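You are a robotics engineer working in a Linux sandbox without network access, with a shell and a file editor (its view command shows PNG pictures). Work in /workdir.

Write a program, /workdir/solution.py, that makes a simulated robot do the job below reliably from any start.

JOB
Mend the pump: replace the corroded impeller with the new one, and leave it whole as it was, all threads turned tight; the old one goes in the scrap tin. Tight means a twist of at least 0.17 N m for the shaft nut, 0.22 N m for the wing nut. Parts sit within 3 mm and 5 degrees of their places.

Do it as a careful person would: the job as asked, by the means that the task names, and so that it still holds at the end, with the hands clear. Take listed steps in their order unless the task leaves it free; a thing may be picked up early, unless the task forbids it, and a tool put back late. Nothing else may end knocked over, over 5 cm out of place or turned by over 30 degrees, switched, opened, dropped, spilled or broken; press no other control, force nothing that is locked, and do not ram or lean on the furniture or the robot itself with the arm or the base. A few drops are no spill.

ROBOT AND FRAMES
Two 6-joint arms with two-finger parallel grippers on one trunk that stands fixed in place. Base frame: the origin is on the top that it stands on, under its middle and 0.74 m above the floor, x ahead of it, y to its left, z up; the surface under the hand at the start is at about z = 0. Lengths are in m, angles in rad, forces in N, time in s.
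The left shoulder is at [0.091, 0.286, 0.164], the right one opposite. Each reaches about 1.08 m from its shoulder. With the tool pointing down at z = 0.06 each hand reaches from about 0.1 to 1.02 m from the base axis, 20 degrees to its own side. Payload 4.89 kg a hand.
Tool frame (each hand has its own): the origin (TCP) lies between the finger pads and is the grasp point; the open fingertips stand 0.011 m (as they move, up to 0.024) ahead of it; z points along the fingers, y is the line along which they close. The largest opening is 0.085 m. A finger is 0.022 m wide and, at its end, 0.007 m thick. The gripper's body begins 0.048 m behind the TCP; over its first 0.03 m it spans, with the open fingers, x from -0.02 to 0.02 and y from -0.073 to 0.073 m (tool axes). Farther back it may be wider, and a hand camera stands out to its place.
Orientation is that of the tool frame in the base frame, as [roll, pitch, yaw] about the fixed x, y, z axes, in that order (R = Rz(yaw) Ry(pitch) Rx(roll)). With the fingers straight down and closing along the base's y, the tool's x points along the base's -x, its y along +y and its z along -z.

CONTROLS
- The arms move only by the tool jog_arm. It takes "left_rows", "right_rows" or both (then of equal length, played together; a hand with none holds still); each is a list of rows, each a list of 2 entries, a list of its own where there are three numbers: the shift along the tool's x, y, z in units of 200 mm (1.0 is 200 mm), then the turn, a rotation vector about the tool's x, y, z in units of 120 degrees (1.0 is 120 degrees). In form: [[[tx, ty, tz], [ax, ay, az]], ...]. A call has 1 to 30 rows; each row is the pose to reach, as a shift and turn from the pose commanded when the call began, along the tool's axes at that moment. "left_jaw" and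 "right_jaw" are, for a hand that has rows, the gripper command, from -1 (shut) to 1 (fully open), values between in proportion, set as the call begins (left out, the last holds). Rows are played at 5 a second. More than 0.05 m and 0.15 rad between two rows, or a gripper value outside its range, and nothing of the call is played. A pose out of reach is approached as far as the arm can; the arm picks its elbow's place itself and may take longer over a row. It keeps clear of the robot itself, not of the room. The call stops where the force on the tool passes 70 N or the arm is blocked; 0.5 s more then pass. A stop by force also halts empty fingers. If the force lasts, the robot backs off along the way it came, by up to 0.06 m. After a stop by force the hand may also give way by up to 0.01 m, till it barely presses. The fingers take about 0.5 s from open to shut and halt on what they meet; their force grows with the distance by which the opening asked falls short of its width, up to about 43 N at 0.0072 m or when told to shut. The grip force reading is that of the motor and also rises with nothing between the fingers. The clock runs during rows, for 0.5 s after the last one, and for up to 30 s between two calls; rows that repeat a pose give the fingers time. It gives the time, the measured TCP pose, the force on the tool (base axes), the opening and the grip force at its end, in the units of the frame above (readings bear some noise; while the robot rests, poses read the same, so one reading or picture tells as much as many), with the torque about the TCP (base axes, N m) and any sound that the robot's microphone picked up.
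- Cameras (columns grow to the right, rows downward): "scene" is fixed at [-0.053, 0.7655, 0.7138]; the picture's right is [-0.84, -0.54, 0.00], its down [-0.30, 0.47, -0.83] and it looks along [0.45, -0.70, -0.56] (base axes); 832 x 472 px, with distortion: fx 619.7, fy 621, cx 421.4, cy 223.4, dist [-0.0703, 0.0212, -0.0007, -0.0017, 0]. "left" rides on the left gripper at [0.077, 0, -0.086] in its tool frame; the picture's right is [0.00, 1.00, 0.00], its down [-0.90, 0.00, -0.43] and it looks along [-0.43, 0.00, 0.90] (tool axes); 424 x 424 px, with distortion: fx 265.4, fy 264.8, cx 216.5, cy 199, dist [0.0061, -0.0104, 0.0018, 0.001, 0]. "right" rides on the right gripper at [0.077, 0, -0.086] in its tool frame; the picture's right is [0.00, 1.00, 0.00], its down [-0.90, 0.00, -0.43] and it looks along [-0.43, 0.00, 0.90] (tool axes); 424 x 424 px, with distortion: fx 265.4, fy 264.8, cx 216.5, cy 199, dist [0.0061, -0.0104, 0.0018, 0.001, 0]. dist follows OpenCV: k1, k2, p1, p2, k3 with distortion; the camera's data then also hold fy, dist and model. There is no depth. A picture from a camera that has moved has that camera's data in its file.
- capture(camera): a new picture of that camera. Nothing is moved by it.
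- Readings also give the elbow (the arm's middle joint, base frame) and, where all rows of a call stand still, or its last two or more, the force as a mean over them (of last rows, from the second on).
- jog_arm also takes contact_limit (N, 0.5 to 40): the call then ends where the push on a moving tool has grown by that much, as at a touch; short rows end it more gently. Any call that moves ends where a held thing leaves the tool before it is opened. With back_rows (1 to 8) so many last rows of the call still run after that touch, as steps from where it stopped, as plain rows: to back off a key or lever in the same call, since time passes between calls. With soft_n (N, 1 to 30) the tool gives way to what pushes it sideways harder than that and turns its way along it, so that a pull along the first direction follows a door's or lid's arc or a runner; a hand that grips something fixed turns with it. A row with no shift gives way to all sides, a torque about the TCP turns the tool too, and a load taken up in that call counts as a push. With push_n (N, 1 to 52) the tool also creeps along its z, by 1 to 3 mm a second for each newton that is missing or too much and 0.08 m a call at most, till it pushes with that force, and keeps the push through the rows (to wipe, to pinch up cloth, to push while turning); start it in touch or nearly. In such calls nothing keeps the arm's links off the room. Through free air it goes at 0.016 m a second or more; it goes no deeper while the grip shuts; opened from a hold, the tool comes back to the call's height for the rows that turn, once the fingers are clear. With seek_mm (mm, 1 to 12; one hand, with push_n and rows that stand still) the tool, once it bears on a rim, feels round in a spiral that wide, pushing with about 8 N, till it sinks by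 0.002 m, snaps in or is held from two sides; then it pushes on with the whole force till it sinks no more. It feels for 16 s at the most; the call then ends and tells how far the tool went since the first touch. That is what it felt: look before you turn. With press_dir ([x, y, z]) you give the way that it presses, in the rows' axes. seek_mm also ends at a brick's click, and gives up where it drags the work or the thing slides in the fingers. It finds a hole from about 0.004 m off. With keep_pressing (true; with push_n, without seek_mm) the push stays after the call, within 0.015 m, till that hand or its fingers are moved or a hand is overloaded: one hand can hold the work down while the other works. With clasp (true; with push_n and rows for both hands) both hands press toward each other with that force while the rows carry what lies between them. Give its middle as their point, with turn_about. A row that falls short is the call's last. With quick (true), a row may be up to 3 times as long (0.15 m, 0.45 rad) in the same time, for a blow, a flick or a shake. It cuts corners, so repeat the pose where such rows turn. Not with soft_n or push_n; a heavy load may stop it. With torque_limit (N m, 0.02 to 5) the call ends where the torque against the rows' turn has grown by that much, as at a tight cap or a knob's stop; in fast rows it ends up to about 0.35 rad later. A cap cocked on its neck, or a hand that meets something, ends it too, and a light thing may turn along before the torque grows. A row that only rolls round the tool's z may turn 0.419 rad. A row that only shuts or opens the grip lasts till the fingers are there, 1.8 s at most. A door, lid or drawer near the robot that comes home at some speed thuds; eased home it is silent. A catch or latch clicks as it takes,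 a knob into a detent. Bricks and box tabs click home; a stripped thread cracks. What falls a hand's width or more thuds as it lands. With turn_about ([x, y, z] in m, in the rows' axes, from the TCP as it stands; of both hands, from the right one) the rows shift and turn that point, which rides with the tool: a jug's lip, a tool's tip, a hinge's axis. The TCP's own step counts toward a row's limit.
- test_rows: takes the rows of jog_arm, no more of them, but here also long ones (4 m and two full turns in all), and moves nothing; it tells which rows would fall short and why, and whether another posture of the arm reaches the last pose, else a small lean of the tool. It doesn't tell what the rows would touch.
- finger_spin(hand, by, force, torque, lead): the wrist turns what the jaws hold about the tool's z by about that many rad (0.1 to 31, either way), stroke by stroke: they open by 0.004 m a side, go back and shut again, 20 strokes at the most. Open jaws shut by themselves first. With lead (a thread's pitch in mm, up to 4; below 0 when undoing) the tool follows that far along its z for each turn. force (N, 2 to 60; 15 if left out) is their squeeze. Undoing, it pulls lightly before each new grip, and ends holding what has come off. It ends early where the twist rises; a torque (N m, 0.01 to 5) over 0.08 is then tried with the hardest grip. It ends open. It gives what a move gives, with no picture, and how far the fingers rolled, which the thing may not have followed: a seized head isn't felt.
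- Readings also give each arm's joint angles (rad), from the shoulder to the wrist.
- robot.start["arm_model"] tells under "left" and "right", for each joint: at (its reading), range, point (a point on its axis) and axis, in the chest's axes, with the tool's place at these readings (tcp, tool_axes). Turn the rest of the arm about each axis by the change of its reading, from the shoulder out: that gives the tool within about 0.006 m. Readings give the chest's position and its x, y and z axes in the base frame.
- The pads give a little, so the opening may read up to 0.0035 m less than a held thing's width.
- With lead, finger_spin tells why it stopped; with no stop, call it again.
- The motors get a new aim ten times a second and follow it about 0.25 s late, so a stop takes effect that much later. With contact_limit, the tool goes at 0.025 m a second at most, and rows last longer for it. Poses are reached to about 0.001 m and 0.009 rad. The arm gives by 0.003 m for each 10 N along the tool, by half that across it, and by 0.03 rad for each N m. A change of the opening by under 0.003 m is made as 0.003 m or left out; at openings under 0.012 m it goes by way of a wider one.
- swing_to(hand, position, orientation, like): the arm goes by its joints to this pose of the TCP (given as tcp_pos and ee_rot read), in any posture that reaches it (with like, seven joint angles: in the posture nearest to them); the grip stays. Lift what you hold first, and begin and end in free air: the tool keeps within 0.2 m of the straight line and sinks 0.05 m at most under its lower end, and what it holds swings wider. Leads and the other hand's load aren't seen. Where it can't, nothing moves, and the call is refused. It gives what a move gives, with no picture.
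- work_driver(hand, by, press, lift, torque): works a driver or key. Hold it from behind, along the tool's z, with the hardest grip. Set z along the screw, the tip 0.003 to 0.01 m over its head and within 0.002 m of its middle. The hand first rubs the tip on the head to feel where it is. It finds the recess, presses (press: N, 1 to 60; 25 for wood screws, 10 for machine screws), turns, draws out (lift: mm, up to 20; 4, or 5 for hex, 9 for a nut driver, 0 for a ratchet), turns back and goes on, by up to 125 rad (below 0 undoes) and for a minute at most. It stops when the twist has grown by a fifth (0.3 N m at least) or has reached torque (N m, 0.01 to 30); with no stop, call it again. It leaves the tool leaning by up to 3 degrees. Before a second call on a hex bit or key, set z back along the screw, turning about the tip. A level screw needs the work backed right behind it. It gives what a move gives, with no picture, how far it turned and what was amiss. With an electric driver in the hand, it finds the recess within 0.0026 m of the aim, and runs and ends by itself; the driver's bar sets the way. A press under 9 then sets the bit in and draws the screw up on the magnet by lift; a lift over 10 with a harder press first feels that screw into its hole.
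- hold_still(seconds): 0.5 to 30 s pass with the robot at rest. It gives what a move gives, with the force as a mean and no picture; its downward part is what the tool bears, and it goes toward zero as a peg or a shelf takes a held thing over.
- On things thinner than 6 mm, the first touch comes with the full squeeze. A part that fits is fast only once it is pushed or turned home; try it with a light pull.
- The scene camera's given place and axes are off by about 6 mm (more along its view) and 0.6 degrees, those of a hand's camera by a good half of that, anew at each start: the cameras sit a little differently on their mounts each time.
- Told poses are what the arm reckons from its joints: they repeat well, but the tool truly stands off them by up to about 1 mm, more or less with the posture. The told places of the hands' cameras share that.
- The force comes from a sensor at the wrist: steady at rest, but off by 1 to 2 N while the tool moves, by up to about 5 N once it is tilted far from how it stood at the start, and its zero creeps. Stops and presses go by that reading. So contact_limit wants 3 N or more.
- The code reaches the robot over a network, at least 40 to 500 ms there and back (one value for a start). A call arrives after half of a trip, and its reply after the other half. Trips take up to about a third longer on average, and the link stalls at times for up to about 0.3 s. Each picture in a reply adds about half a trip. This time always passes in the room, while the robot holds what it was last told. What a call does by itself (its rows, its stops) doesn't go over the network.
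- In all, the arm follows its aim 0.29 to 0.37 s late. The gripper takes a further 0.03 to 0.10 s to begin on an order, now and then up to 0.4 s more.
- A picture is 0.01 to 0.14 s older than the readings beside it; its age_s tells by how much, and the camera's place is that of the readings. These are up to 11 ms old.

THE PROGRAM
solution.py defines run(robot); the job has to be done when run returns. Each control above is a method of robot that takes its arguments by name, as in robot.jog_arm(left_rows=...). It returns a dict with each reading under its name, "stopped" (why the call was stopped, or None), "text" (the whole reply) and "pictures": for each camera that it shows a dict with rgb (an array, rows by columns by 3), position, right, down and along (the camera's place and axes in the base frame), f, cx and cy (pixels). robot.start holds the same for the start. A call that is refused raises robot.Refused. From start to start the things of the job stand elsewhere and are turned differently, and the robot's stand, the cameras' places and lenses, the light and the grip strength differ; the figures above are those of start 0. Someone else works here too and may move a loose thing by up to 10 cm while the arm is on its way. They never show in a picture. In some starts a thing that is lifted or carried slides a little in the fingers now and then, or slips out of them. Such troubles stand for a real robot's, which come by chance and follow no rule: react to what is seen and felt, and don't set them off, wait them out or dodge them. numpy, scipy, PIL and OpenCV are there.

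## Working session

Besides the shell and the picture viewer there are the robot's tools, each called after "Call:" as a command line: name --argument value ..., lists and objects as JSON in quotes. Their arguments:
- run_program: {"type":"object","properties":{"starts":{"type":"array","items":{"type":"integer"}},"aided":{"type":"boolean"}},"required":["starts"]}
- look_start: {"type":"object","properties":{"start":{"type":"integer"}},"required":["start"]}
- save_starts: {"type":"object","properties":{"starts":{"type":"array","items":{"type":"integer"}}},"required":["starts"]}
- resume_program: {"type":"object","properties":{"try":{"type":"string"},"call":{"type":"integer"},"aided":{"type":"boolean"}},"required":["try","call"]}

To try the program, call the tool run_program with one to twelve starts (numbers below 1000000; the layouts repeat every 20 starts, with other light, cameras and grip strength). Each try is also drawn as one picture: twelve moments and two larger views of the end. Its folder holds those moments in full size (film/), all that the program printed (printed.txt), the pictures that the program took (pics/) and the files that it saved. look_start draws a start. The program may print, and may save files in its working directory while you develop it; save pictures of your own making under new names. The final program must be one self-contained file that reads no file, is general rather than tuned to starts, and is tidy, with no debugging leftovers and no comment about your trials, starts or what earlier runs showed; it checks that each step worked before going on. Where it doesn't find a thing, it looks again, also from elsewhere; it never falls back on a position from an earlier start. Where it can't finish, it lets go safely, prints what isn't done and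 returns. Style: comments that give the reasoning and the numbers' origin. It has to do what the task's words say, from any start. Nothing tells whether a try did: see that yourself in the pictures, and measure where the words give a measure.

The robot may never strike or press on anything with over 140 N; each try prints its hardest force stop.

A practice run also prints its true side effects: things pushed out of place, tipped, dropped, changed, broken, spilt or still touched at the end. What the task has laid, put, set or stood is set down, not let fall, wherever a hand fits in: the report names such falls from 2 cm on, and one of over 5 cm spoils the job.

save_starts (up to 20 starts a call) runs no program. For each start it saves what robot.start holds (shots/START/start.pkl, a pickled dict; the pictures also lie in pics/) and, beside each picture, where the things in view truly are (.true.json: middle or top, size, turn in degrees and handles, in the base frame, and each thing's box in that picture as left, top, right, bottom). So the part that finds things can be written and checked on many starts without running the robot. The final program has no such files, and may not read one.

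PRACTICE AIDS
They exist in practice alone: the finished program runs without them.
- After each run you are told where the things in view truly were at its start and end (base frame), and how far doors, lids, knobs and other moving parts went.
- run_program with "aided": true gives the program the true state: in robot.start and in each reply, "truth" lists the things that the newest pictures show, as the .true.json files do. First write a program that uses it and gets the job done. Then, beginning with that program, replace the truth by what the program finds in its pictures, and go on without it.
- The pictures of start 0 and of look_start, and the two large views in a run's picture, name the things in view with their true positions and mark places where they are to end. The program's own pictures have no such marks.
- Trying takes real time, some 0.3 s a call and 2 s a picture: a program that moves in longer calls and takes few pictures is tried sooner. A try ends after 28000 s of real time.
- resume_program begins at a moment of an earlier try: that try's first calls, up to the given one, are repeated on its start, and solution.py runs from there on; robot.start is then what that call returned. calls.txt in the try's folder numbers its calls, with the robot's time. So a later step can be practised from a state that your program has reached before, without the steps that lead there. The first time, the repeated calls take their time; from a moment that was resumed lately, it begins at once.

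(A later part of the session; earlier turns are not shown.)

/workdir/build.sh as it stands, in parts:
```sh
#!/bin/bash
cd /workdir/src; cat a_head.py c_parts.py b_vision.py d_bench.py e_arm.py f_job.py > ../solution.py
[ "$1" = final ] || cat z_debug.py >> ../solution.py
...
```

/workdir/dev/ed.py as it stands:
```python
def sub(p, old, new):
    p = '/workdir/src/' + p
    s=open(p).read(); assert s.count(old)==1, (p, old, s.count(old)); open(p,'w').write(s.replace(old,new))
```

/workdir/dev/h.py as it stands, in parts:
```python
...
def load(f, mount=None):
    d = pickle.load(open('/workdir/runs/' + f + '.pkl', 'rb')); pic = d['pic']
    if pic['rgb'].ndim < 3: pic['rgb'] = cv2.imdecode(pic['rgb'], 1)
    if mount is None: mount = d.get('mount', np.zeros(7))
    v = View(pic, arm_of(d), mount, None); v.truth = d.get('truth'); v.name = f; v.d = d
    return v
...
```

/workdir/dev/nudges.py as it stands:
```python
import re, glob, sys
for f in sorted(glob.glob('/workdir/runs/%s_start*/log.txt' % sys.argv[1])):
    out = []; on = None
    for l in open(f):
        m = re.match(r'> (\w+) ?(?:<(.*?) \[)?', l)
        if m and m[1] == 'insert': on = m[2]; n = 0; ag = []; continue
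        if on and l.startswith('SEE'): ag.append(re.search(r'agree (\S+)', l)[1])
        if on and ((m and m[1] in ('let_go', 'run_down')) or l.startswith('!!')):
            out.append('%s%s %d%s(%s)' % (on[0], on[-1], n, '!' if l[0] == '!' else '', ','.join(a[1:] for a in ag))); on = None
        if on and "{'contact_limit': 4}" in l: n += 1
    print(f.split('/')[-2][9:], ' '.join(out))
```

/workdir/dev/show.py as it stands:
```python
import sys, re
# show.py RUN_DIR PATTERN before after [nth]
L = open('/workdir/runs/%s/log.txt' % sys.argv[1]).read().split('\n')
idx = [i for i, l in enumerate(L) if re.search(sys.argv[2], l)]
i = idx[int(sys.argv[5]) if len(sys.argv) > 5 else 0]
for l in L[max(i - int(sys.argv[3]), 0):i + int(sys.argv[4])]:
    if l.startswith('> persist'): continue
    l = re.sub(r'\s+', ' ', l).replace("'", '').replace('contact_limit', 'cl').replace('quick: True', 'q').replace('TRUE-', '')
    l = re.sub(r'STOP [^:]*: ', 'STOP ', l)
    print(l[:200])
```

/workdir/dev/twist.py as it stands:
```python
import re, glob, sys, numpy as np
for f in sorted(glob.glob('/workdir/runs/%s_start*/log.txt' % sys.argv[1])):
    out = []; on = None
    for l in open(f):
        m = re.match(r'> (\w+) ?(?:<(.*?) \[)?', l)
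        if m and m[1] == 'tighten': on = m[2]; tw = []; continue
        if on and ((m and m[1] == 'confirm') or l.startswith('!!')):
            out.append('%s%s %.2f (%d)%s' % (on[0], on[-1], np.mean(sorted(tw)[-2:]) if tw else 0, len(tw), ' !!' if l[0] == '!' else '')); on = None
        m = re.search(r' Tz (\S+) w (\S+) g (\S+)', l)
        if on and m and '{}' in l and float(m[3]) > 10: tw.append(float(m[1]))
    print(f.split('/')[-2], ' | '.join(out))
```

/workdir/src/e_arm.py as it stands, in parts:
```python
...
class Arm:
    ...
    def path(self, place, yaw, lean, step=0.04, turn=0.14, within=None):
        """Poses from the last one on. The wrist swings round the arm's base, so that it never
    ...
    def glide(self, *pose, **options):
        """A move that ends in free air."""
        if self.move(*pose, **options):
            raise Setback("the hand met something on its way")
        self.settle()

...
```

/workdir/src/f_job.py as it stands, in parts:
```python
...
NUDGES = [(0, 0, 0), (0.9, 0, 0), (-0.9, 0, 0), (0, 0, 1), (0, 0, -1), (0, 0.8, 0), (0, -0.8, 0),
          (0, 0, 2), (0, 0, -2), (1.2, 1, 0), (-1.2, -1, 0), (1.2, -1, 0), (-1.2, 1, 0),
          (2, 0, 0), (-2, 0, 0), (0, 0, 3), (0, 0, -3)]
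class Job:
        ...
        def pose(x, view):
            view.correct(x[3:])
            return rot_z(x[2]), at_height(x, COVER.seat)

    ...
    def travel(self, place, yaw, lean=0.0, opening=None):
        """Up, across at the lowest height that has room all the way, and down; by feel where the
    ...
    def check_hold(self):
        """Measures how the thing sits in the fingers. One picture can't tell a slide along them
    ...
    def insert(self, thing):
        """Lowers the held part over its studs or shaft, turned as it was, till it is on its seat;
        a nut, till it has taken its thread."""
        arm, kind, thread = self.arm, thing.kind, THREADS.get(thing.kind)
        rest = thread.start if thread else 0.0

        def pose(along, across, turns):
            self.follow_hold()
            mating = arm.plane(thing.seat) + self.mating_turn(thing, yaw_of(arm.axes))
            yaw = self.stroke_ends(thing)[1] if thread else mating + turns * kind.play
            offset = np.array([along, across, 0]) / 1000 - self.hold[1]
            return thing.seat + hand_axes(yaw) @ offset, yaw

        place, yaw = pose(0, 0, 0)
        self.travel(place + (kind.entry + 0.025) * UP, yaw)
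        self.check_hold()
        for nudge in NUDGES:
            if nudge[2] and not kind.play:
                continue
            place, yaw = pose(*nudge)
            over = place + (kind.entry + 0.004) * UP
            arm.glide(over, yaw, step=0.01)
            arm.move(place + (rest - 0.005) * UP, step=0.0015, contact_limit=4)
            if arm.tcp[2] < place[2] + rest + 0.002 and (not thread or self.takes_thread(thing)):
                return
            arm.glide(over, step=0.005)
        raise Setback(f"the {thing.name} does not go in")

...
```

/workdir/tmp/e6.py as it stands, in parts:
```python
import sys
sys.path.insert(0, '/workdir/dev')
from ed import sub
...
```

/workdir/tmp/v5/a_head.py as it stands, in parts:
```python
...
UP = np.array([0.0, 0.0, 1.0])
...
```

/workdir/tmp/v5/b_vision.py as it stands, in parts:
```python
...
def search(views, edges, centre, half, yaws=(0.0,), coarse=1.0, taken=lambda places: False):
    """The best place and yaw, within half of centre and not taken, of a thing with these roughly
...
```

```bash
cd /workdir && python dev/show.py 024_start113 "> insert <wing nut 2" 4 32 | cut -c1-170; echo; python dev/show.py 024_start113 "> insert <wing nut 3" 0 28 | cut -c1-170; echo;  python dev/show.py 024_start121 "> insert <wing nut 1" 0 18 | cut -c1-170
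```

```text
#401 t=987.5 l r3 {jaw: -1.0} [0.4903 0.5003 0.0252] y1.281 F [0.9 1.6 1.9] Tz 0.0 w 0.018 g 40.9 
#402 t=987.5 capture m-c [ 0.2 -0.5 -0.3]
SEE wing nut 2 True pic 402 agree 0.68 [0.4904 0.5004 0. ] 1.284 moved [ 0.2 -0.3] 
#403 t=991.3 l r12 {cl: 15} [0.4901 0.5007 0.0756] y1.281 F [0.8 1.8 1.1] Tz -0.02 w 0.018 g 41.0 
> insert <wing nut 2 [0.4904 0.5004 0. ] 1.284>
#404 t=993.2 l r5 {} [0.4902 0.5008 0.2254] y1.281 F [0.8 1.9 1.1] Tz -0.01 w 0.018 g 40.5 
#405 t=996.8 l r13 {} [0.2536 0.2132 0.2237] y1.248 F [1.2 1.3 1.6] Tz 0.0 w 0.018 g 41.2 
> check_hold
#406 t=996.8 capture m-c [ 0.5 -0.6 -1.5]
SEE wing nut 2 True pic 406 agree 0.63 [0.2537 0.2136 0.1985] 1.249 moved [0.1 0.2] 
#407 t=998.9 l r4 {} [0.254 0.2132 0.2034] y1.248 F [1. 1.8 1.7] Tz 0.0 w 0.018 g 40.7 
#408 t=1000.8 l r10 {cl: 4} [0.2537 0.2134 0.1987] y1.248 F [0.1 2.2 1.5] Tz 0.01 w 0.018 g 40.6 STOP the force on the tool changed by as much 
#409 t=1002.3 l r3 {} [0.2529 0.2133 0.2045] y1.250 F [0.7 1.9 1.3] Tz -0.02 w 0.018 g 40.5 
#410 t=1003.6 l r2 {} [0.2529 0.2122 0.2043] y1.240 F [1.2 1.7 1.7] Tz -0.01 w 0.018 g 40.8 
#411 t=1005.7 l r10 {cl: 4} [0.253 0.2129 0.1987] y1.240 F [-0.4 2.3 1.1] Tz 0.0 w 0.018 g 41.1 STOP the force on the tool changed by as much 
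#412 t=1007.3 l r3 {} [0.2531 0.2127 0.2046] y1.240 F [0.9 1.1 1.6] Tz -0.02 w 0.018 g 40.8 
#413 t=1008.6 l r2 {} [0.2529 0.2137 0.2045] y1.250 F [1. 1.2 1.7] Tz -0.01 w 0.018 g 40.5 
#414 t=1010.6 l r10 {cl: 4} [0.2531 0.2141 0.1988] y1.247 F [-1. 0.3 1.3] Tz 0.0 w 0.018 g 40.6 STOP the force on the tool changed by as much 
#415 t=1012.1 l r3 {} [0.2532 0.2148 0.2043] y1.238 F [-0.2 1.8 0.9] Tz -0.02 w 0.018 g 40.5 
#416 t=1013.5 l r2 {} [0.2527 0.2137 0.2041] y1.247 F [1. 1.4 0.9] Tz -0.01 w 0.018 g 40.7 
#417 t=1015.9 l r10 {cl: 4} [0.2528 0.2136 0.1961] y1.247 F [0. 1.3 1.7] Tz 0.01 w 0.018 g 40.7 STOP the force on the tool changed by as much 
> takes_thread <wing nut 2 [0.2533 0.2151 0.1791] 1.239>
#418 t=1020.2 l r17 {q} [0.2534 0.2142 0.1954] y-1.900 F [3.8 1.7 3.8] Tz 0.05 w 0.018 g 40.8 
#419 t=1022.5 l r7 {} [0.2534 0.2142 0.1955] y-1.905 F [ 7.9 0.2 -9.5] Tz 0.04 w 0.018 g 40.9 
= pulled_free False
#420 t=1024.7 l r3 {jaw: 0.08} [0.2522 0.2144 0.1954] y-1.898 F [0.6 0.8 2. ] Tz 0.0 w 0.0455 g 0.1 
> run_down <wing nut 2 [0.2532 0.214 0.1702] -1.898>
#421 t=1027.8 l r11 {q, jaw: 0.08} [0.2528 0.2143 0.208 ] y1.243 F [1.1 0.9 0.9] Tz -0.02 w 0.0455 g 0.0 
#422 t=1030.9 l r11 {q, torque_limit: 0.25, jaw: -1.0} [0.253 0.2137 0.2075] y-1.903 F [-0.4 1.8 4.2] Tz 0.01 w 0.004 g 37.7 
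#423 t=1034.2 l r11 {q, jaw: 0.08} [0.2532 0.2139 0.2065] y1.246 F [0. 1.2 1.8] Tz -0.01 w 0.046 g 0.1 
#424 t=1038.7 l r11 {q, torque_limit: 0.25, jaw: -1.0} [0.2532 0.2143 0.2061] y-1.898 F [0.8 1.4 1.6] Tz 0.03 w 0.004 g 37.0 
#425 t=1043.0 l r11 {q, jaw: 0.08} [0.2535 0.2143 0.2065] y1.243 F [1.5 1.3 0.9] Tz -0.01 w 0.046 g 0.0 
#426 t=1046.1 l r11 {q, torque_limit: 0.25, jaw: -1.0} [0.253 0.2138 0.206 ] y-1.896 F [0.3 1. 2.1] Tz 0.04 w 0.004 g 37.2 
#427 t=1049.5 l r11 {q, jaw: 0.08} [0.2531 0.2138 0.2058] y1.246 F [0.4 0.7 1.5] Tz 0.0 w 0.046 g 0.1 
#428 t=1053.0 l r11 {q, torque_limit: 0.25, jaw: -1.0} [0.2532 0.2142 0.2051] y-1.898 F [1.7 1.5 1.8] Tz 0.02 w 0.004 g 37.5 
#429 t=1056.6 l r11 {q, jaw: 0.08} [0.2533 0.2143 0.205 ] y1.247 F [0.2 1. 1.6] Tz 0.0 w 0.046 g 0.0 

> insert <wing nut 3 [0.6211 0.2598 0. ] 0.341>
#455 t=1129.8 l r7 {} [0.6206 0.2599 0.3051] y0.337 F [-0.2 1.4 0.6] Tz -0.03 w 0.018 g 41.1 
#456 t=1133.6 l r14 {} [0.2528 0.0841 0.3054] y0.877 F [0.5 1.2 0.8] Tz 0.0 w 0.018 g 41.0 
#457 t=1135.3 l r4 {} [0.2524 0.0846 0.2255] y0.877 F [0.1 0.7 1.4] Tz 0.01 w 0.018 g 40.9 
> check_hold
#458 t=1135.3 capture m-c [-0.2 -0.6 0.2]
SEE wing nut 3 True pic 458 agree 0.61 [0.2528 0.0852 0.2002] 0.880 moved [-0.1 0.1] 
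#459 t=1137.5 l r4 {} [0.2532 0.0845 0.2045] y0.877 F [0.6 1.4 1.2] Tz 0.01 w 0.018 g 40.6 
#460 t=1139.6 l r10 {cl: 4} [0.253 0.0848 0.1987] y0.877 F [0.4 2.3 0.8] Tz -0.01 w 0.018 g 40.9 STOP the force on the tool changed by as much 
#461 t=1141.1 l r3 {} [0.253 0.0857 0.2044] y0.877 F [0.5 1.1 1.3] Tz -0.02 w 0.018 g 40.6 
#462 t=1142.5 l r2 {} [0.2518 0.0847 0.2044] y0.877 F [0.9 1.2 1.2] Tz -0.01 w 0.018 g 40.6 
#463 t=1144.5 l r10 {cl: 4} [0.252 0.0843 0.1989] y0.877 F [0.7 2.3 0.1] Tz 0.0 w 0.018 g 41.1 STOP the force on the tool changed by as much 
#464 t=1146.1 l r3 {} [0.2513 0.0842 0.2045] y0.877 F [1.1 1.5 0.5] Tz -0.01 w 0.018 g 41.1 
#465 t=1147.4 l r2 {} [0.2532 0.0852 0.2043] y0.877 F [-0.6 0.6 0.7] Tz 0.0 w 0.018 g 40.8 
#466 t=1149.3 l r10 {cl: 4} [0.2532 0.0865 0.2001] y0.877 F [0.7 1.8 2.2] Tz 0.01 w 0.018 g 40.9 STOP the force on the tool changed by as much 
#467 t=1150.6 l r2 {} [0.253 0.0853 0.2041] y0.877 F [0.5 0.9 1. ] Tz -0.01 w 0.018 g 41.1 
#468 t=1151.9 l r2 {} [0.2522 0.0863 0.204 ] y0.877 F [0.8 1.2 1.4] Tz -0.02 w 0.018 g 41.0 
#469 t=1154.2 l r10 {cl: 4} [0.2525 0.0853 0.196 ] y0.870 F [0.3 1.3 2.1] Tz 0.0 w 0.018 g 40.6 STOP the force on the tool changed by as much 
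> takes_thread <wing nut 3 [0.2535 0.0859 0.1788] 0.880>
#470 t=1158.6 l r17 {q} [0.2537 0.0863 0.1955] y-2.268 F [3.1 1.4 3.5] Tz 0.04 w 0.018 g 41.0 
#471 t=1160.9 l r7 {} [0.2537 0.0863 0.1956] y-2.268 F [ 5.6 -1. -9.4] Tz 0.0 w 0.018 g 41.0 
= pulled_free False
#472 t=1163.0 l r3 {jaw: 0.08} [0.2519 0.0861 0.1957] y-2.262 F [1.1 1.3 1.7] Tz -0.01 w 0.0455 g 0.0 
> run_down <wing nut 3 [0.2531 0.0858 0.1702] -2.266>
#473 t=1166.2 l r11 {q, jaw: 0.08} [0.2524 0.0864 0.2077] y0.882 F [0.5 1.9 1.2] Tz -0.01 w 0.0455 g 0.0 
#474 t=1169.3 l r11 {q, torque_limit: 0.25, jaw: -1.0} [0.2529 0.0855 0.2074] y-2.269 F [0.9 2.4 1. ] Tz 0.04 w 0.004 g 36.7 
#475 t=1172.6 l r11 {q, jaw: 0.08} [0.2536 0.0856 0.2069] y0.877 F [0.5 0.7 1.9] Tz -0.02 w 0.046 g 0.1 
#476 t=1176.7 l r11 {q, torque_limit: 0.25, jaw: -1.0} [0.2527 0.0854 0.2063] y-2.273 F [0. 0.6 1.2] Tz 0.02 w 0.004 g 37.7 

> insert <wing nut 1 [0.4108 0.3098 0. ] 0.860>
#380 t=1029.2 l r5 {} [0.4108 0.3102 0.2257] y-2.285 F [ 0. -0.6 -0.6] Tz 0.01 w 0.018 g 37.1 
#381 t=1035.1 l r24 {} [0.3156 0.0498 0.2255] y0.901 F [ 0.3 -0.3 -0.2] Tz 0.01 w 0.018 g 36.5 
> check_hold
#382 t=1035.1 capture m-c [ 1. 0. -0.2]
SEE wing nut 1 True pic 382 agree 0.57 [0.3154 0.0497 0.1998] -2.237 moved [-0.2 -0.1] 
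#383 t=1037.7 l r4 {} [0.3156 0.0498 0.205 ] y0.901 F [ 0.1 -0.4 0.2] Tz 0.02 w 0.018 g 36.4 
#384 t=1039.9 l r10 {cl: 4} [0.3149 0.0499 0.1995] y0.901 F [-0.7 -0.5 -0.6] Tz 0.03 w 0.018 g 36.7 STOP the force on the tool changed by as much 
#385 t=1041.6 l r3 {} [0.3154 0.0497 0.2053] y0.901 F [ 0. -0.2 -0.4] Tz 0.01 w 0.018 g 36.8 
#386 t=1043.1 l r2 {} [0.314 0.0489 0.2049] y0.910 F [ 0.3 -0.5 -0.3] Tz 0.01 w 0.018 g 37.1 
#387 t=1045.5 l r10 {cl: 4} [0.3143 0.0495 0.1964] y0.910 F [ 0.1 -0.2 0.8] Tz 0.03 w 0.018 g 36.2 STOP the force on the tool changed by as much 
> takes_thread <wing nut 1 [0.3153 0.0496 0.1796] -2.237>
#388 t=1050.1 l r17 {q} [0.3147 0.0501 0.196 ] y-2.247 F [0.3 3.3 2.6] Tz 0.05 w 0.018 g 36.9 
#389 t=1052.5 l r7 {} [0.3147 0.0502 0.196 ] y-2.247 F [ 2.8 1.1 -9.7] Tz 0.06 w 0.018 g 36.8 
= pulled_free False
#390 t=1054.9 l r3 {jaw: 0.08} [0.3144 0.0492 0.196 ] y-2.248 F [ 0.4 -0.6 0.2] Tz 0.02 w 0.0461 g 0.0 
> run_down <wing nut 1 [0.3146 0.0498 0.1702] -2.239>
#391 t=1058.2 l r11 {q, jaw: 0.08} [0.3145 0.0494 0.2078] y0.901 F [-0.3 -0.7 -0.7] Tz 0.02 w 0.0461 g 0.0 
```

```bash
cd /workdir && cp src/*.py tmp/v5/ && cat > tmp/e7.py <<'EOF'
import sys
sys.path.insert(0, '/workdir/dev')
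from ed import sub
sub('f_job.py', '''        self.travel(place + (kind.entry + 0.025) * UP, yaw)
        self.check_hold()
        for nudge in NUDGES:
            if nudge[2] and not kind.play:
                continue
            place, yaw = pose(*nudge)
            over = place + (kind.entry + 0.004) * UP
            arm.glide(over, yaw, step=0.01)
''', '''        clear = (kind.entry + 0.025) * UP
        self.travel(place + clear, yaw)
        for nudge in NUDGES:
            if nudge[2] and not kind.play:
                continue
            self.check_hold()  # a part that has slid down the fingers seems to stop short
            place, yaw = pose(*nudge)
            arm.glide(place + (kind.entry + 0.004) * UP, yaw, step=0.01)
''')
sub('f_job.py', '''            arm.glide(over, step=0.005)
''', '''            arm.glide(place + clear, step=0.005)
''')
EOF
python tmp/e7.py && ./build.sh && grep -n "def insert" -A 30 src/f_job.py
```

```text
1595 ../solution.py
579:    def insert(self, thing):
580-        """Lowers the held part over its studs or shaft, turned as it was, till it is on its seat;
581-        a nut, till it has taken its thread."""
582-        arm, kind, thread = self.arm, thing.kind, THREADS.get(thing.kind)
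583-        rest = thread.start if thread else 0.0
584-
585-        def pose(along, across, turns):
586-            self.follow_hold()
587-            mating = arm.plane(thing.seat) + self.mating_turn(thing, yaw_of(arm.axes))
588-            yaw = self.stroke_ends(thing)[1] if thread else mating + turns * kind.play
589-            offset = np.array([along, across, 0]) / 1000 - self.hold[1]
590-            return thing.seat + hand_axes(yaw) @ offset, yaw
591-
592-        place, yaw = pose(0, 0, 0)
593-        clear = (kind.entry + 0.025) * UP
594-        self.travel(place + clear, yaw)
595-        for nudge in NUDGES:
596-            if nudge[2] and not kind.play:
597-                continue
598-            self.check_hold()  # a part that has slid down the fingers seems to stop short
599-            place, yaw = pose(*nudge)
600-            arm.glide(place + (kind.entry + 0.004) * UP, yaw, step=0.01)
601-            arm.move(place + (rest - 0.005) * UP, step=0.0015, contact_limit=4)
602-            if arm.tcp[2] < place[2] + rest + 0.002 and (not thread or self.takes_thread(thing)):
603-                return
604-            arm.glide(place + clear, step=0.005)
605-        raise Setback(f"the {thing.name} does not go in")
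606-
607-    def takes_thread(self, nut):
608-        """Turns a nut that rests on its thread by one stroke under a light push. If a pull shows
609-        that the thread has taken it, lets go."""
```

Call:
run_program --starts '[124,125,126,127,128,129,130,131,132,133,134,135]' --aided false

```text
start 124: the program ran to its end; ended at 1234 s after 581 calls; force stops 0; side effects: none; picture: runs/025_start124/film.png
truly, at the start (base frame, m): new impeller middle [0.392, 0.001, 0.013], turned -99.0 degrees; diffuser plate middle [0.34, 0.15, 0.162], turned -90.0 degrees; pump cover middle [0.354, 0.15, 0.181], turned -90.0 degrees; shaft nut middle [0.34, 0.15, 0.165], turned -90.0 degrees; wing nut middle [0.414, 0.15, 0.174], turned -90.0 degrees; wing nut middle [0.303, 0.214, 0.174], turned -90.0 degrees; wing nut middle [0.303, 0.086, 0.174], turned -90.0 degrees; scrap tin top [0.33, -0.195, 0.004], turned -90.0 degrees; leaflet middle [0.592, -0.18, 0.133], turned -97.0 degrees
truly, at the end (base frame, m): pump cover middle [0.355, 0.15, 0.181], turned -90.0 degrees; wing nut middle [0.414, 0.15, 0.174], turned -153.0 degrees; wing nut middle [0.303, 0.214, 0.174], turned 39.0 degrees; wing nut middle [0.303, 0.086, 0.174], turned -166.0 degrees; corroded impeller middle [0.331, -0.195, 0.017], turned -90.0 degrees; scrap tin top [0.33, -0.195, 0.004], turned -90.0 degrees
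The pump is mended.
t 1233.9 calls 581

start 125: the program ran to its end; ended at 1480 s after 720 calls; force stops 0; side effects: none; picture: runs/025_start125/film.png
truly, at the start (base frame, m): new impeller middle [0.203, 0.252, 0.013], turned -41.0 degrees; pump cover middle [0.254, 0.1, 0.181], turned -90.0 degrees; shaft nut middle [0.24, 0.1, 0.165], turned -90.0 degrees; wing nut middle [0.314, 0.1, 0.174], turned -90.0 degrees; wing nut middle [0.203, 0.164, 0.174], turned -90.0 degrees; wing nut middle [0.203, 0.036, 0.174], turned -90.0 degrees; scrap tin top [0.289, -0.088, 0.004], turned -35.0 degrees; leaflet middle [0.504, -0.194, 0.133], turned -87.0 degrees; scrap tin middle [0.289, -0.088, 0.015], turned -35.0 degrees
truly, at the end (base frame, m): diffuser plate middle [0.241, 0.1, 0.162], turned -89.0 degrees; pump cover middle [0.255, 0.1, 0.181], turned -90.0 degrees; wing nut middle [0.314, 0.1, 0.174], turned -171.0 degrees; wing nut middle [0.203, 0.164, 0.174], turned 14.0 degrees; wing nut middle [0.203, 0.036, 0.174], turned 177.0 degrees; corroded impeller middle [0.289, -0.088, 0.017], turned 30.0 degrees; scrap tin top [0.289, -0.088, 0.004], turned -35.0 degrees; scrap tin middle [0.289, -0.088, 0.015], turned -35.0 degrees
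The pump is mended.
t 1479.6 calls 720

start 126: the program ran to its end; ended at 1361 s after 634 calls; force stops 0; side effects: none; picture: runs/025_start126/film.png
truly, at the start (base frame, m): new impeller middle [0.316, -0.064, 0.013], turned 142.0 degrees; diffuser plate middle [0.29, 0.1, 0.162], turned -90.0 degrees; pump cover middle [0.304, 0.1, 0.181], turned -90.0 degrees; shaft nut middle [0.29, 0.1, 0.165], turned -90.0 degrees; wing nut middle [0.364, 0.1, 0.174], turned -90.0 degrees; wing nut middle [0.253, 0.164, 0.174], turned -90.0 degrees; wing nut middle [0.253, 0.036, 0.174], turned -90.0 degrees; scrap tin top [0.28, -0.245, 0.004], turned -90.0 degrees; leaflet middle [0.543, -0.056, 0.133], turned -101.0 degrees
truly, at the end (base frame, m): pump cover middle [0.304, 0.1, 0.181], turned -90.0 degrees; wing nut middle [0.364, 0.1, 0.174], turned -168.0 degrees; wing nut middle [0.253, 0.164, 0.174], turned -147.0 degrees; wing nut middle [0.253, 0.036, 0.174], turned 7.0 degrees; corroded impeller middle [0.279, -0.244, 0.017], turned -90.0 degrees; scrap tin top [0.28, -0.245, 0.004], turned -90.0 degrees; leaflet middle [0.543, -0.056, 0.133], turned -101.0 degrees
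The pump is mended.
t 1360.6 calls 634

start 127: the program ran to its end; ended at 1672 s after 770 calls; force stops 0; side effects: none; picture: runs/025_start127/film.png
truly, at the start (base frame, m): new impeller middle [0.34, 0.016, 0.013], turned 142.0 degrees; diffuser plate middle [0.29, 0.15, 0.162], turned -90.0 degrees; pump cover middle [0.304, 0.15, 0.181], turned -90.0 degrees; shaft nut middle [0.29, 0.15, 0.165], turned -90.0 degrees; wing nut middle [0.364, 0.15, 0.174], turned -90.0 degrees; wing nut middle [0.253, 0.214, 0.174], turned -90.0 degrees; wing nut middle [0.253, 0.086, 0.174], turned -90.0 degrees; scrap tin top [0.225, -0.144, 0.004], turned -83.0 degrees; leaflet middle [0.545, -0.054, 0.133], turned -79.0 degrees
truly, at the end (base frame, m): pump cover middle [0.305, 0.15, 0.181], turned -90.0 degrees; wing nut middle [0.364, 0.15, 0.174], turned -158.0 degrees; wing nut middle [0.253, 0.214, 0.174], turned 45.0 degrees; wing nut middle [0.253, 0.086, 0.174], turned 11.0 degrees; corroded impeller middle [0.225, -0.145, 0.017], turned -90.0 degrees; scrap tin top [0.225, -0.144, 0.004], turned -83.0 degrees; scrap tin middle [0.225, -0.144, 0.015], turned -83.0 degrees; leaflet middle [0.545, -0.054, 0.133], turned -79.0 degrees
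The pump is mended.
t 1671.4 calls 770

start 128: the program ran to its end; ended at 1356 s after 577 calls; force stops 0; side effects: none; picture: runs/025_start128/film.png
truly, at the start (base frame, m): new impeller middle [0.301, -0.103, 0.013], turned -66.0 degrees; diffuser plate middle [0.29, 0.1, 0.162], turned -90.0 degrees; pump cover middle [0.304, 0.1, 0.181], turned -90.0 degrees; shaft nut middle [0.29, 0.1, 0.165], turned -90.0 degrees; wing nut middle [0.364, 0.1, 0.174], turned -90.0 degrees; wing nut middle [0.253, 0.164, 0.174], turned -90.0 degrees; wing nut middle [0.253, 0.036, 0.174], turned -90.0 degrees; scrap tin top [0.151, -0.061, 0.004], turned 97.0 degrees; leaflet middle [0.565, -0.03, 0.133], turned -74.0 degrees
truly, at the end (base frame, m): diffuser plate middle [0.29, 0.1, 0.162], turned -90.0 degrees; pump cover middle [0.304, 0.1, 0.181], turned -90.0 degrees; shaft nut middle [0.29, 0.1, 0.165], turned -154.0 degrees; wing nut middle [0.364, 0.1, 0.174], turned -164.0 degrees; wing nut middle [0.253, 0.164, 0.174], turned 25.0 degrees; wing nut middle [0.253, 0.036, 0.174], turned 9.0 degrees; corroded impeller middle [0.152, -0.061, 0.017], turned -135.0 degrees; scrap tin top [0.151, -0.061, 0.004], turned 97.0 degrees; scrap tin middle [0.151, -0.061, 0.015], turned 97.0 degrees; leaflet middle [0.565, -0.03, 0.133], turned -74.0 degrees
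The pump is mended.
t 1355.4 calls 577

start 129: the program ran to its end; ended at 1457 s after 709 calls; force stops 0; side effects: none; picture: runs/025_start129/film.png
truly, at the start (base frame, m): new impeller middle [0.498, 0.146, 0.013], turned -88.0 degrees; diffuser plate middle [0.34, 0.15, 0.162], turned -90.0 degrees; pump cover middle [0.354, 0.15, 0.181], turned -90.0 degrees; shaft nut middle [0.34, 0.15, 0.165], turned -90.0 degrees; wing nut middle [0.414, 0.15, 0.174], turned -90.0 degrees; wing nut middle [0.303, 0.214, 0.174], turned -90.0 degrees; wing nut middle [0.303, 0.086, 0.174], turned -90.0 degrees; scrap tin top [0.33, -0.195, 0.004], turned -90.0 degrees; leaflet middle [0.573, -0.195, 0.133], turned -101.0 degrees
truly, at the end (base frame, m): pump cover middle [0.355, 0.15, 0.181], turned -90.0 degrees; wing nut middle [0.303, 0.214, 0.174], turned 28.0 degrees; wing nut middle [0.303, 0.086, 0.174], turned -159.0 degrees; corroded impeller middle [0.331, -0.195, 0.017], turned -90.0 degrees; scrap tin top [0.33, -0.195, 0.004], turned -90.0 degrees
The pump is mended.
t 1456.8 calls 709

start 130: the program ran to its end; ended at 1266 s after 570 calls; force stops 0; side effects: none; picture: runs/025_start130/film.png
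truly, at the start (base frame, m): new impeller middle [0.358, 0.048, 0.013], turned 129.0 degrees; pump cover middle [0.254, 0.15, 0.181], turned -90.0 degrees; shaft nut middle [0.24, 0.15, 0.165], turned -90.0 degrees; wing nut middle [0.314, 0.15, 0.174], turned -90.0 degrees; wing nut middle [0.203, 0.214, 0.174], turned -90.0 degrees; wing nut middle [0.203, 0.086, 0.174], turned -90.0 degrees; scrap tin top [0.212, -0.011, 0.004], turned -14.0 degrees; leaflet middle [0.542, -0.071, 0.133], turned -85.0 degrees
truly, at the end (base frame, m): pump cover middle [0.255, 0.149, 0.181], turned -90.0 degrees; wing nut middle [0.314, 0.15, 0.174], turned -161.0 degrees; wing nut middle [0.203, 0.214, 0.174], turned 26.0 degrees; wing nut middle [0.203, 0.086, 0.174], turned -179.0 degrees; corroded impeller middle [0.212, -0.013, 0.017], turned 0.0 degrees; scrap tin top [0.212, -0.011, 0.004], turned -14.0 degrees; scrap tin middle [0.212, -0.011, 0.015], turned -14.0 degrees
The pump is mended.
t 1266.0 calls 570

start 131: the program ran to its end; ended at 1406 s after 637 calls; force stops 0; side effects: none; picture: runs/025_start131/film.png
truly, at the start (base frame, m): new impeller middle [0.019, 0.112, 0.013], turned -23.0 degrees; diffuser plate middle [0.24, 0.2, 0.162], turned -90.0 degrees; pump cover middle [0.254, 0.2, 0.181], turned -90.0 degrees; shaft nut middle [0.24, 0.2, 0.165], turned -90.0 degrees; wing nut middle [0.314, 0.2, 0.174], turned -90.0 degrees; wing nut middle [0.203, 0.264, 0.174], turned -90.0 degrees; wing nut middle [0.203, 0.136, 0.174], turned -90.0 degrees; scrap tin top [0.226, -0.023, 0.004], turned 179.0 degrees; leaflet middle [0.475, 0.076, 0.133], turned -93.0 degrees
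truly, at the end (base frame, m): diffuser plate middle [0.24, 0.2, 0.162], turned -90.0 degrees; pump cover middle [0.255, 0.199, 0.181], turned -90.0 degrees; wing nut middle [0.314, 0.2, 0.174], turned 22.0 degrees; wing nut middle [0.203, 0.264, 0.174], turned 34.0 degrees; wing nut middle [0.203, 0.136, 0.174], turned 18.0 degrees; corroded impeller middle [0.226, -0.024, 0.017], turned -90.0 degrees; scrap tin top [0.226, -0.023, 0.004], turned 179.0 degrees; scrap tin middle [0.226, -0.023, 0.015], turned 179.0 degrees; leaflet middle [0.475, 0.076, 0.133], turned -93.0 degrees
The pump is mended.
t 1406.4 calls 637

start 132: the program ran to its end; ended at 1210 s after 585 calls; force stops 0; side effects: none; picture: runs/025_start132/film.png
truly, at the start (base frame, m): new impeller middle [0.146, -0.009, 0.013], turned 173.0 degrees; pump cover middle [0.204, 0.15, 0.181], turned -90.0 degrees; wing nut middle [0.264, 0.15, 0.174], turned -90.0 degrees; wing nut middle [0.153, 0.214, 0.174], turned -90.0 degrees; wing nut middle [0.153, 0.086, 0.174], turned -90.0 degrees; scrap tin top [0.18, -0.195, 0.004], turned -90.0 degrees; leaflet middle [0.447, -0.17, 0.133], turned -79.0 degrees
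truly, at the end (base frame, m): diffuser plate middle [0.19, 0.15, 0.162], turned -90.0 degrees; pump cover middle [0.205, 0.15, 0.181], turned -90.0 degrees; wing nut middle [0.264, 0.15, 0.174], turned 14.0 degrees; wing nut middle [0.153, 0.214, 0.174], turned 21.0 degrees; wing nut middle [0.153, 0.086, 0.174], turned 1.0 degrees; corroded impeller middle [0.179, -0.194, 0.017], turned -90.0 degrees; scrap tin top [0.18, -0.195, 0.004], turned -90.0 degrees
The pump is mended.
t 1210.4 calls 585

start 133: the program ran to its end; ended at 1482 s after 587 calls; force stops 0; side effects: none; picture: runs/025_start133/film.png
truly, at the start (base frame, m): new impeller middle [0.329, -0.003, 0.013], turned -165.0 degrees; pump cover middle [0.304, 0.15, 0.181], turned -90.0 degrees; shaft nut middle [0.29, 0.15, 0.165], turned -90.0 degrees; wing nut middle [0.364, 0.15, 0.174], turned -90.0 degrees; wing nut middle [0.253, 0.214, 0.174], turned -90.0 degrees; wing nut middle [0.253, 0.086, 0.174], turned -90.0 degrees; scrap tin top [0.202, -0.138, 0.004], turned 89.0 degrees; leaflet middle [0.538, -0.07, 0.133], turned -99.0 degrees
truly, at the end (base frame, m): pump cover middle [0.305, 0.15, 0.181], turned -90.0 degrees; shaft nut middle [0.29, 0.15, 0.165], turned -168.0 degrees; wing nut middle [0.364, 0.15, 0.174], turned -158.0 degrees; wing nut middle [0.253, 0.214, 0.174], turned 33.0 degrees; wing nut middle [0.253, 0.086, 0.174], turned -165.0 degrees; corroded impeller middle [0.2, -0.137, 0.017], turned -90.0 degrees; scrap tin top [0.202, -0.138, 0.004], turned 89.0 degrees; scrap tin middle [0.202, -0.138, 0.015], turned 89.0 degrees; leaflet middle [0.538, -0.07, 0.133], turned -99.0 degrees
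The pump is mended.
t 1481.6 calls 587

start 134: the program ran to its end; ended at 1201 s after 569 calls; force stops 0; side effects: none; picture: runs/025_start134/film.png
truly, at the start (base frame, m): new impeller middle [0.395, 0.25, 0.013], turned -32.0 degrees; diffuser plate middle [0.34, 0.1, 0.162], turned -90.0 degrees; pump cover middle [0.354, 0.1, 0.181], turned -90.0 degrees; wing nut middle [0.414, 0.1, 0.174], turned -90.0 degrees; wing nut middle [0.303, 0.164, 0.174], turned -90.0 degrees; wing nut middle [0.303, 0.036, 0.174], turned -90.0 degrees; scrap tin top [0.291, -0.165, 0.004], turned -9.0 degrees; leaflet middle [0.511, -0.245, 0.133], turned -83.0 degrees; scrap tin middle [0.291, -0.165, 0.015], turned -9.0 degrees
truly, at the end (base frame, m): pump cover middle [0.355, 0.1, 0.181], turned -90.0 degrees; wing nut middle [0.414, 0.1, 0.174], turned -168.0 degrees; wing nut middle [0.303, 0.164, 0.174], turned 26.0 degrees; wing nut middle [0.303, 0.036, 0.174], turned -166.0 degrees; corroded impeller middle [0.29, -0.166, 0.017], turned -90.0 degrees; scrap tin top [0.291, -0.165, 0.004], turned -10.0 degrees; scrap tin middle [0.291, -0.165, 0.015], turned -10.0 degrees; leaflet middle [0.511, -0.245, 0.133], turned -83.0 degrees
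The pump is mended.
t 1200.5 calls 569

start 135: the program ran to its end; ended at 1242 s after 564 calls; force stops 0; side effects: none; picture: runs/025_start135/film.png
truly, at the start (base frame, m): new impeller middle [0.135, -0.048, 0.013], turned 169.0 degrees; pump cover middle [0.304, 0.1, 0.181], turned -90.0 degrees; wing nut middle [0.364, 0.1, 0.174], turned -90.0 degrees; wing nut middle [0.253, 0.036, 0.174], turned -90.0 degrees; scrap tin top [0.298, -0.143, 0.004], turned 76.0 degrees; leaflet middle [0.524, -0.223, 0.133], turned -81.0 degrees; scrap tin middle [0.298, -0.143, 0.015], turned 76.0 degrees
truly, at the end (base frame, m): pump cover middle [0.305, 0.1, 0.181], turned -90.0 degrees; wing nut middle [0.364, 0.1, 0.174], turned -162.0 degrees; wing nut middle [0.253, 0.164, 0.174], turned 28.0 degrees; wing nut middle [0.253, 0.036, 0.174], turned 6.0 degrees; corroded impeller middle [0.298, -0.143, 0.017], turned -90.0 degrees; scrap tin top [0.298, -0.143, 0.004], turned 76.0 degrees; scrap tin middle [0.298, -0.143, 0.015], turned 76.0 degrees
The pump is mended.
t 1241.8 calls 564
```

```bash
cd /workdir; python dev/twist.py 025; python dev/nudges.py 025; for d in runs/025_start*; do echo "$d"; grep -E '^!!|^FOUND' $d/log.txt | cut -c1-110; done; tail -12 runs/025_start129/log.txt | cut -c1-150; ls runs/025_start129/pics | tail -4
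```

```text
025_start124 st 0.32 (15) | w1 0.69 (10) | w2 0.65 (23) | w3 0.83 (21)
025_start125 st 0.43 (17) | w1 0.73 (11) | w2 0.83 (25) | w3 0.80 (21)
025_start126 st 0.38 (15) | w1 0.66 (11) | w2 0.71 (23) | w3 0.69 (20)
025_start127 st 0.42 (16) | w1 0.66 (10) | w2 0.74 (23) | w3 0.72 (21)
025_start128 st 0.42 (17) | w1 0.69 (10) | w2 0.75 (23) | w3 0.72 (20)
025_start129 st 0.39 (15) | w1 0.77 (11) | w2 0.71 (24) | w3 0.68 (21)
025_start130 st 0.42 (16) | w1 0.71 (11) | w2 0.78 (24) | w3 0.77 (21)
025_start131 st 0.36 (15) | w1 0.84 (12) | w2 0.77 (26) | w3 0.68 (19)
025_start132 st 0.38 (15) | w1 0.72 (10) | w2 0.72 (23) | w3 0.73 (20)
025_start133 st 0.33 (17) | w1 0.77 (11) | w2 0.69 (23) | w3 0.65 (18)
025_start134 st 0.36 (15) | w1 0.71 (12) | w2 0.80 (25) | w3 0.74 (20)
025_start135 st 0.40 (15) | w1 0.68 (10) | w2 0.70 (22) | w3 0.78 (20)
124 nr 1(.78) st 3(.53,.51,.53) de 1(.68) cr 1(.79) w1 1(.64) w2 1(.63) w3 2(.62,.60)
125 nr 1(.80) st 3(.50,.54,.53) de 1(.75) cr 1(.79) w1 1(.57) w2 1(.61) w3 1(.62)
126 nr 1(.78) st 1(.59) de 1(.69) cr 1(.75) w1 1(.59) w2 1(.61) w3 1(.60)
127 nr 5(.78,.72,.76,.77,.75) st 0!() st 1(.52) de 1(.74) cr 1(.82) w1 1(.54) w2 1(.57) w3 1(.52)
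128 nr 1(.75) st 3(.55,.56,.55) de 1(.78) cr 1(.77) w1 1(.59) w2 1(.64) w3 1(.55)
129 nr 1(.82) st 1(.61) de 0!() de 1(.77) cr 0!(.62) cr 1(.83) w1 0!() w1 1(.59) w2 1(.64) w3 1(.63)
130 nr 1(.80) st 1(.55) de 1(.76) cr 1(.82) w1 1(.64) w2 1(.67) w3 1(.52)
131 nr 1(.80) st 3(.60,.59,.58) de 1(.69) cr 1(.72) w1 1(.57) w2 3(.62,.61,.63) w3 3(.57,.57,.60)
132 nr 1(.81) st 1(.45) de 1(.75) cr 1(.75) w1 0!(.50) w1 1(.49) w2 1(.53) w3 1(.50)
133 nr 1(.83) st 1(.59) de 1(.73) cr 1(.82) w1 1(.63) w2 1(.65) w3 1(.63)
134 nr 1(.79) st 1(.40) de 1(.73) cr 1(.79) w1 1(.62) w2 1(.64) w3 1(.57)
135 nr 1(.82) st 1(.63) de 1(.77) cr 1(.86) w1 1(.62) w2 1(.61) w3 1(.59)
runs/025_start124
runs/025_start125
!! Setback: stopped in row 8 (left hand): the held thing left the tool; the commanded pose is now the measured
FOUND <shaft nut [0.3514 0.1631 0.    ] 0.744> [0. 0.] fitted False tipped 90 
FOUND <shaft nut [0.5845 0.2377 0.    ] 1.574> [-0.  0.] fitted False tipped 180 
!! Setback: the shaft nut has fallen over
FOUND <shaft nut [0.5844 0.238  0.    ] 1.574> [-0.  0.] fitted False tipped 180 
!! Setback: the new impeller is not held square
!! Setback: the shaft nut has fallen over
FOUND <shaft nut [0.5688 0.2599 0.    ] 1.614> [ 0. -0.] fitted False tipped 90 
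!! Setback: the shaft nut has fallen over
FOUND <shaft nut [0.5691 0.2615 0.    ] 1.705> [-0.  0.] fitted False tipped 0 
runs/025_start126
!! Setback: stopped in row 8 (left hand): the held thing left the tool; the commanded pose is now the measured
FOUND <diffuser plate [0.4826 0.2423 0.    ] -0.003> [-0.  0.] fitted False tipped 0 
!! Setback: stopped in row 11 (left hand): the held thing left the tool; the commanded pose is now the measure
FOUND <shaft nut [0.5721 0.5202 0.    ] 1.644> [0. 0.] fitted False tipped 0 
FOUND <wing nut 2 [0.5843 0.4042 0.    ] 1.054> [0. 0.] fitted False tipped 0 
runs/025_start127
!! Setback: stopped in row 6 (left hand): the held thing left the tool; the commanded pose is now the measured
FOUND <shaft nut [0.2895 0.1501 0.1635] 1.768> [-0.  0.] fitted True tipped 0 
!! Setback: the new impeller is not held square
!! Setback: stopped in row 3 (left hand): the held thing left the tool; the commanded pose is now the measured
FOUND <new impeller [0.3412 0.0173 0.    ] -0.434> [-0. -0.] fitted False tipped 0 
!! Setback: the new impeller is not held square
!! Setback: stopped in row 7 (left hand): the held thing left the tool; the commanded pose is now the measured
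FOUND <shaft nut [0.5391 0.4646 0.    ] 2.662> [-0.  0.] fitted False tipped 180 
!! Setback: the shaft nut has fallen over
FOUND <shaft nut [ 0.3489 -0.0297  0.    ] -2.290> [-0. -0.] fitted False tipped 90 
!! Setback: the shaft nut has fallen over
FOUND <shaft nut [0.3936 0.5275 0.    ] -1.245> [-0. -0.] fitted False tipped 0 
FOUND <wing nut 1 [0.5433 0.3311 0.    ] 1.015> [ 0. -0.] fitted False tipped 0 
runs/025_start128
runs/025_start129
!! Setback: stopped in row 5 (left hand): the held thing left the tool; the commanded pose is now the measured
FOUND <diffuser plate [0.1778 0.1485 0.    ] -0.000> [-0.  0.] fitted False tipped 0 
!! Setback: the cover has slid in the fingers
!! Setback: stopped in row 8 (left hand): the held thing left the tool; the commanded pose is now the measured
FOUND <wing nut 1 [0.2485 0.0062 0.    ] 2.445> [0. 0.] fitted False tipped 0 
!! Setback: stopped in row 6 (left hand): the held thing left the tool; the commanded pose is now the measured
FOUND <wing nut 1 [0.2491 0.0071 0.    ] 2.419> [0. 0.] fitted False tipped 0 
!! Setback: the wing nut 1 is not held square
!! Setback: stopped in row 7 (left hand): the held thing left the tool; the commanded pose is now the measured
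FOUND <wing nut 1 [0.4214 0.3606 0.    ] 2.541> [ 0. -0.] fitted False tipped 0 
runs/025_start130
runs/025_start131
FOUND <wing nut 2 [0.5563 0.3516 0.    ] -1.951> [0. 0.] fitted False tipped 0 
!! Setback: the wing nut 2 is not held square
runs/025_start132
!! Setback: the wing nut 1 has slid in the fingers
runs/025_start133
FOUND <wing nut 3 [0.5021 0.4863 0.    ] 0.807> [-0.  0.] fitted False tipped 0 
runs/025_start134
runs/025_start135
#701 t=1446.6 l r2 {} [0.3031 0.0859 0.1883] y-0.006 F [-1.3 -1.6  1.8] Tz 0.21 w 0.018 g 38.5   
#702 t=1447.8 l r2 {} [0.303  0.0859 0.1883] y-0.074 F [-0.5 -1.3  1.2] Tz 0.52 w 0.018 g 38.4   
#703 t=1448.9 l r2 {} [0.303  0.0859 0.1883] y-0.145 F [-0.2 -0.6  1.7] Tz 0.66 w 0.018 g 38.8   
#704 t=1450.1 l r2 {} [0.303  0.0859 0.1883] y-0.208 F [-0.3 -0.7  1.9] Tz 0.69 w 0.0184 g 38.5   
#705 t=1451.6 l r3 {'jaw': 0.08} [0.303  0.0859 0.1883] y-0.227 F [-0.4 -1.2  1.7] Tz 0.0 w 0.0461 g 0.1   
#706 t=1453.4 l r5 {} [0.3027 0.0861 0.2381] y-0.225 F [-0.3 -1.5  0.5] Tz 0.01 w 0.0461 g 0.0   
> confirm <wing nut 3 [0.303  0.0858 0.163 ] -0.229>
#707 t=1453.4 capture m-c [-0.4  0.2 -0.4]
SEE wing nut 3 True pic 707 agree 0.56 [0.3025 0.0862 0.163 ] 0.363 moved [-0.6  0.3] 
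> stand_back
#708 t=1455.1 l r3 {'jaw': 0.41} [0.3028 0.086  0.238 ] y-0.225 F [ 0.  -1.5  0.3] Tz 0.01 w 0.0599 g 0.1   
#709 t=1456.8 l r5 {} [0.3027 0.0862 0.3604] y-0.225 F [-0.3 -1.1  0.2] Tz -0.01 w 0.0599 g 0.0   
745_left.json
745_left.png
770_left.json
770_left.png
```

View /workdir/runs/025_start129/film.png

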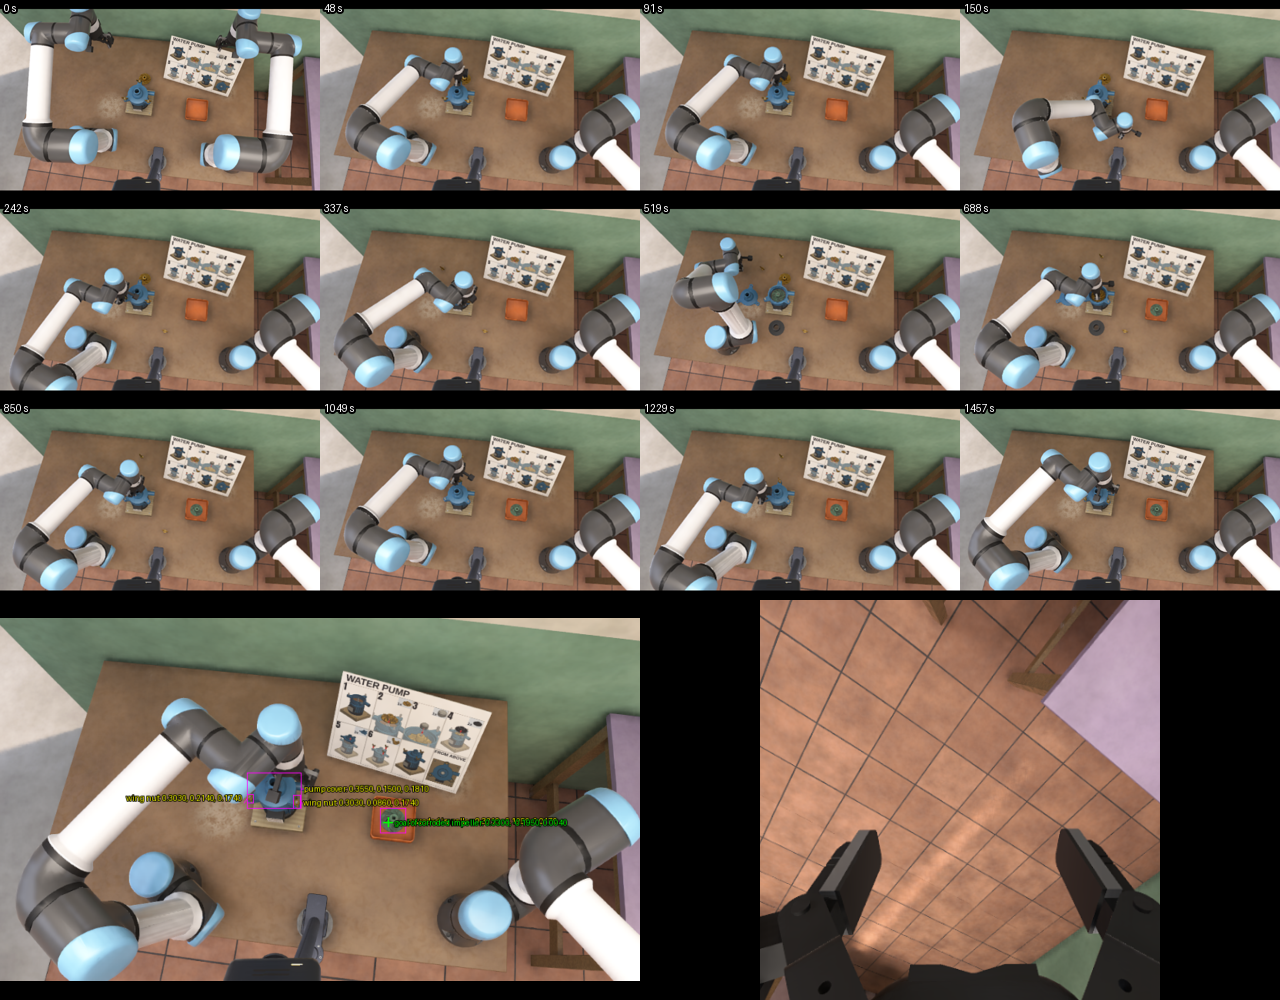

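```bash
cd /workdir && grep -n "SEE wing nut 1" runs/025_start129/log.txt | tail -2; python - <<'EOF'
import pickle, cv2, numpy as np, re
L=[l for l in open('/workdir/runs/025_start129/log.txt') if l.startswith('SEE wing nut')]
ims=[]
for k in '123':
    n=int(re.search(r'pic (\d+)',[l for l in L if l.startswith('SEE wing nut '+k)][-1])[1])
    import sys; sys.path.insert(0,'/workdir')
    d=pickle.load(open('/workdir/runs/025_start129/%03d.pkl'%n,'rb'))
    ims.append(cv2.imdecode(d['pic']['rgb'],1)[...,::-1])
cv2.imwrite('/workdir/tmp/end129.png',np.hstack(ims))
EOF
```

```text
933:SEE wing nut 1 True pic 626 agree 0.52 [0.4137 0.1497 0.163 ] 0.534 moved [-0.4 -0.3] 
949:SEE wing nut 1 True pic 640 agree 0.50 [0.4135 0.1501 0.163 ] 0.363 moved [-0.6  0.2] 
```

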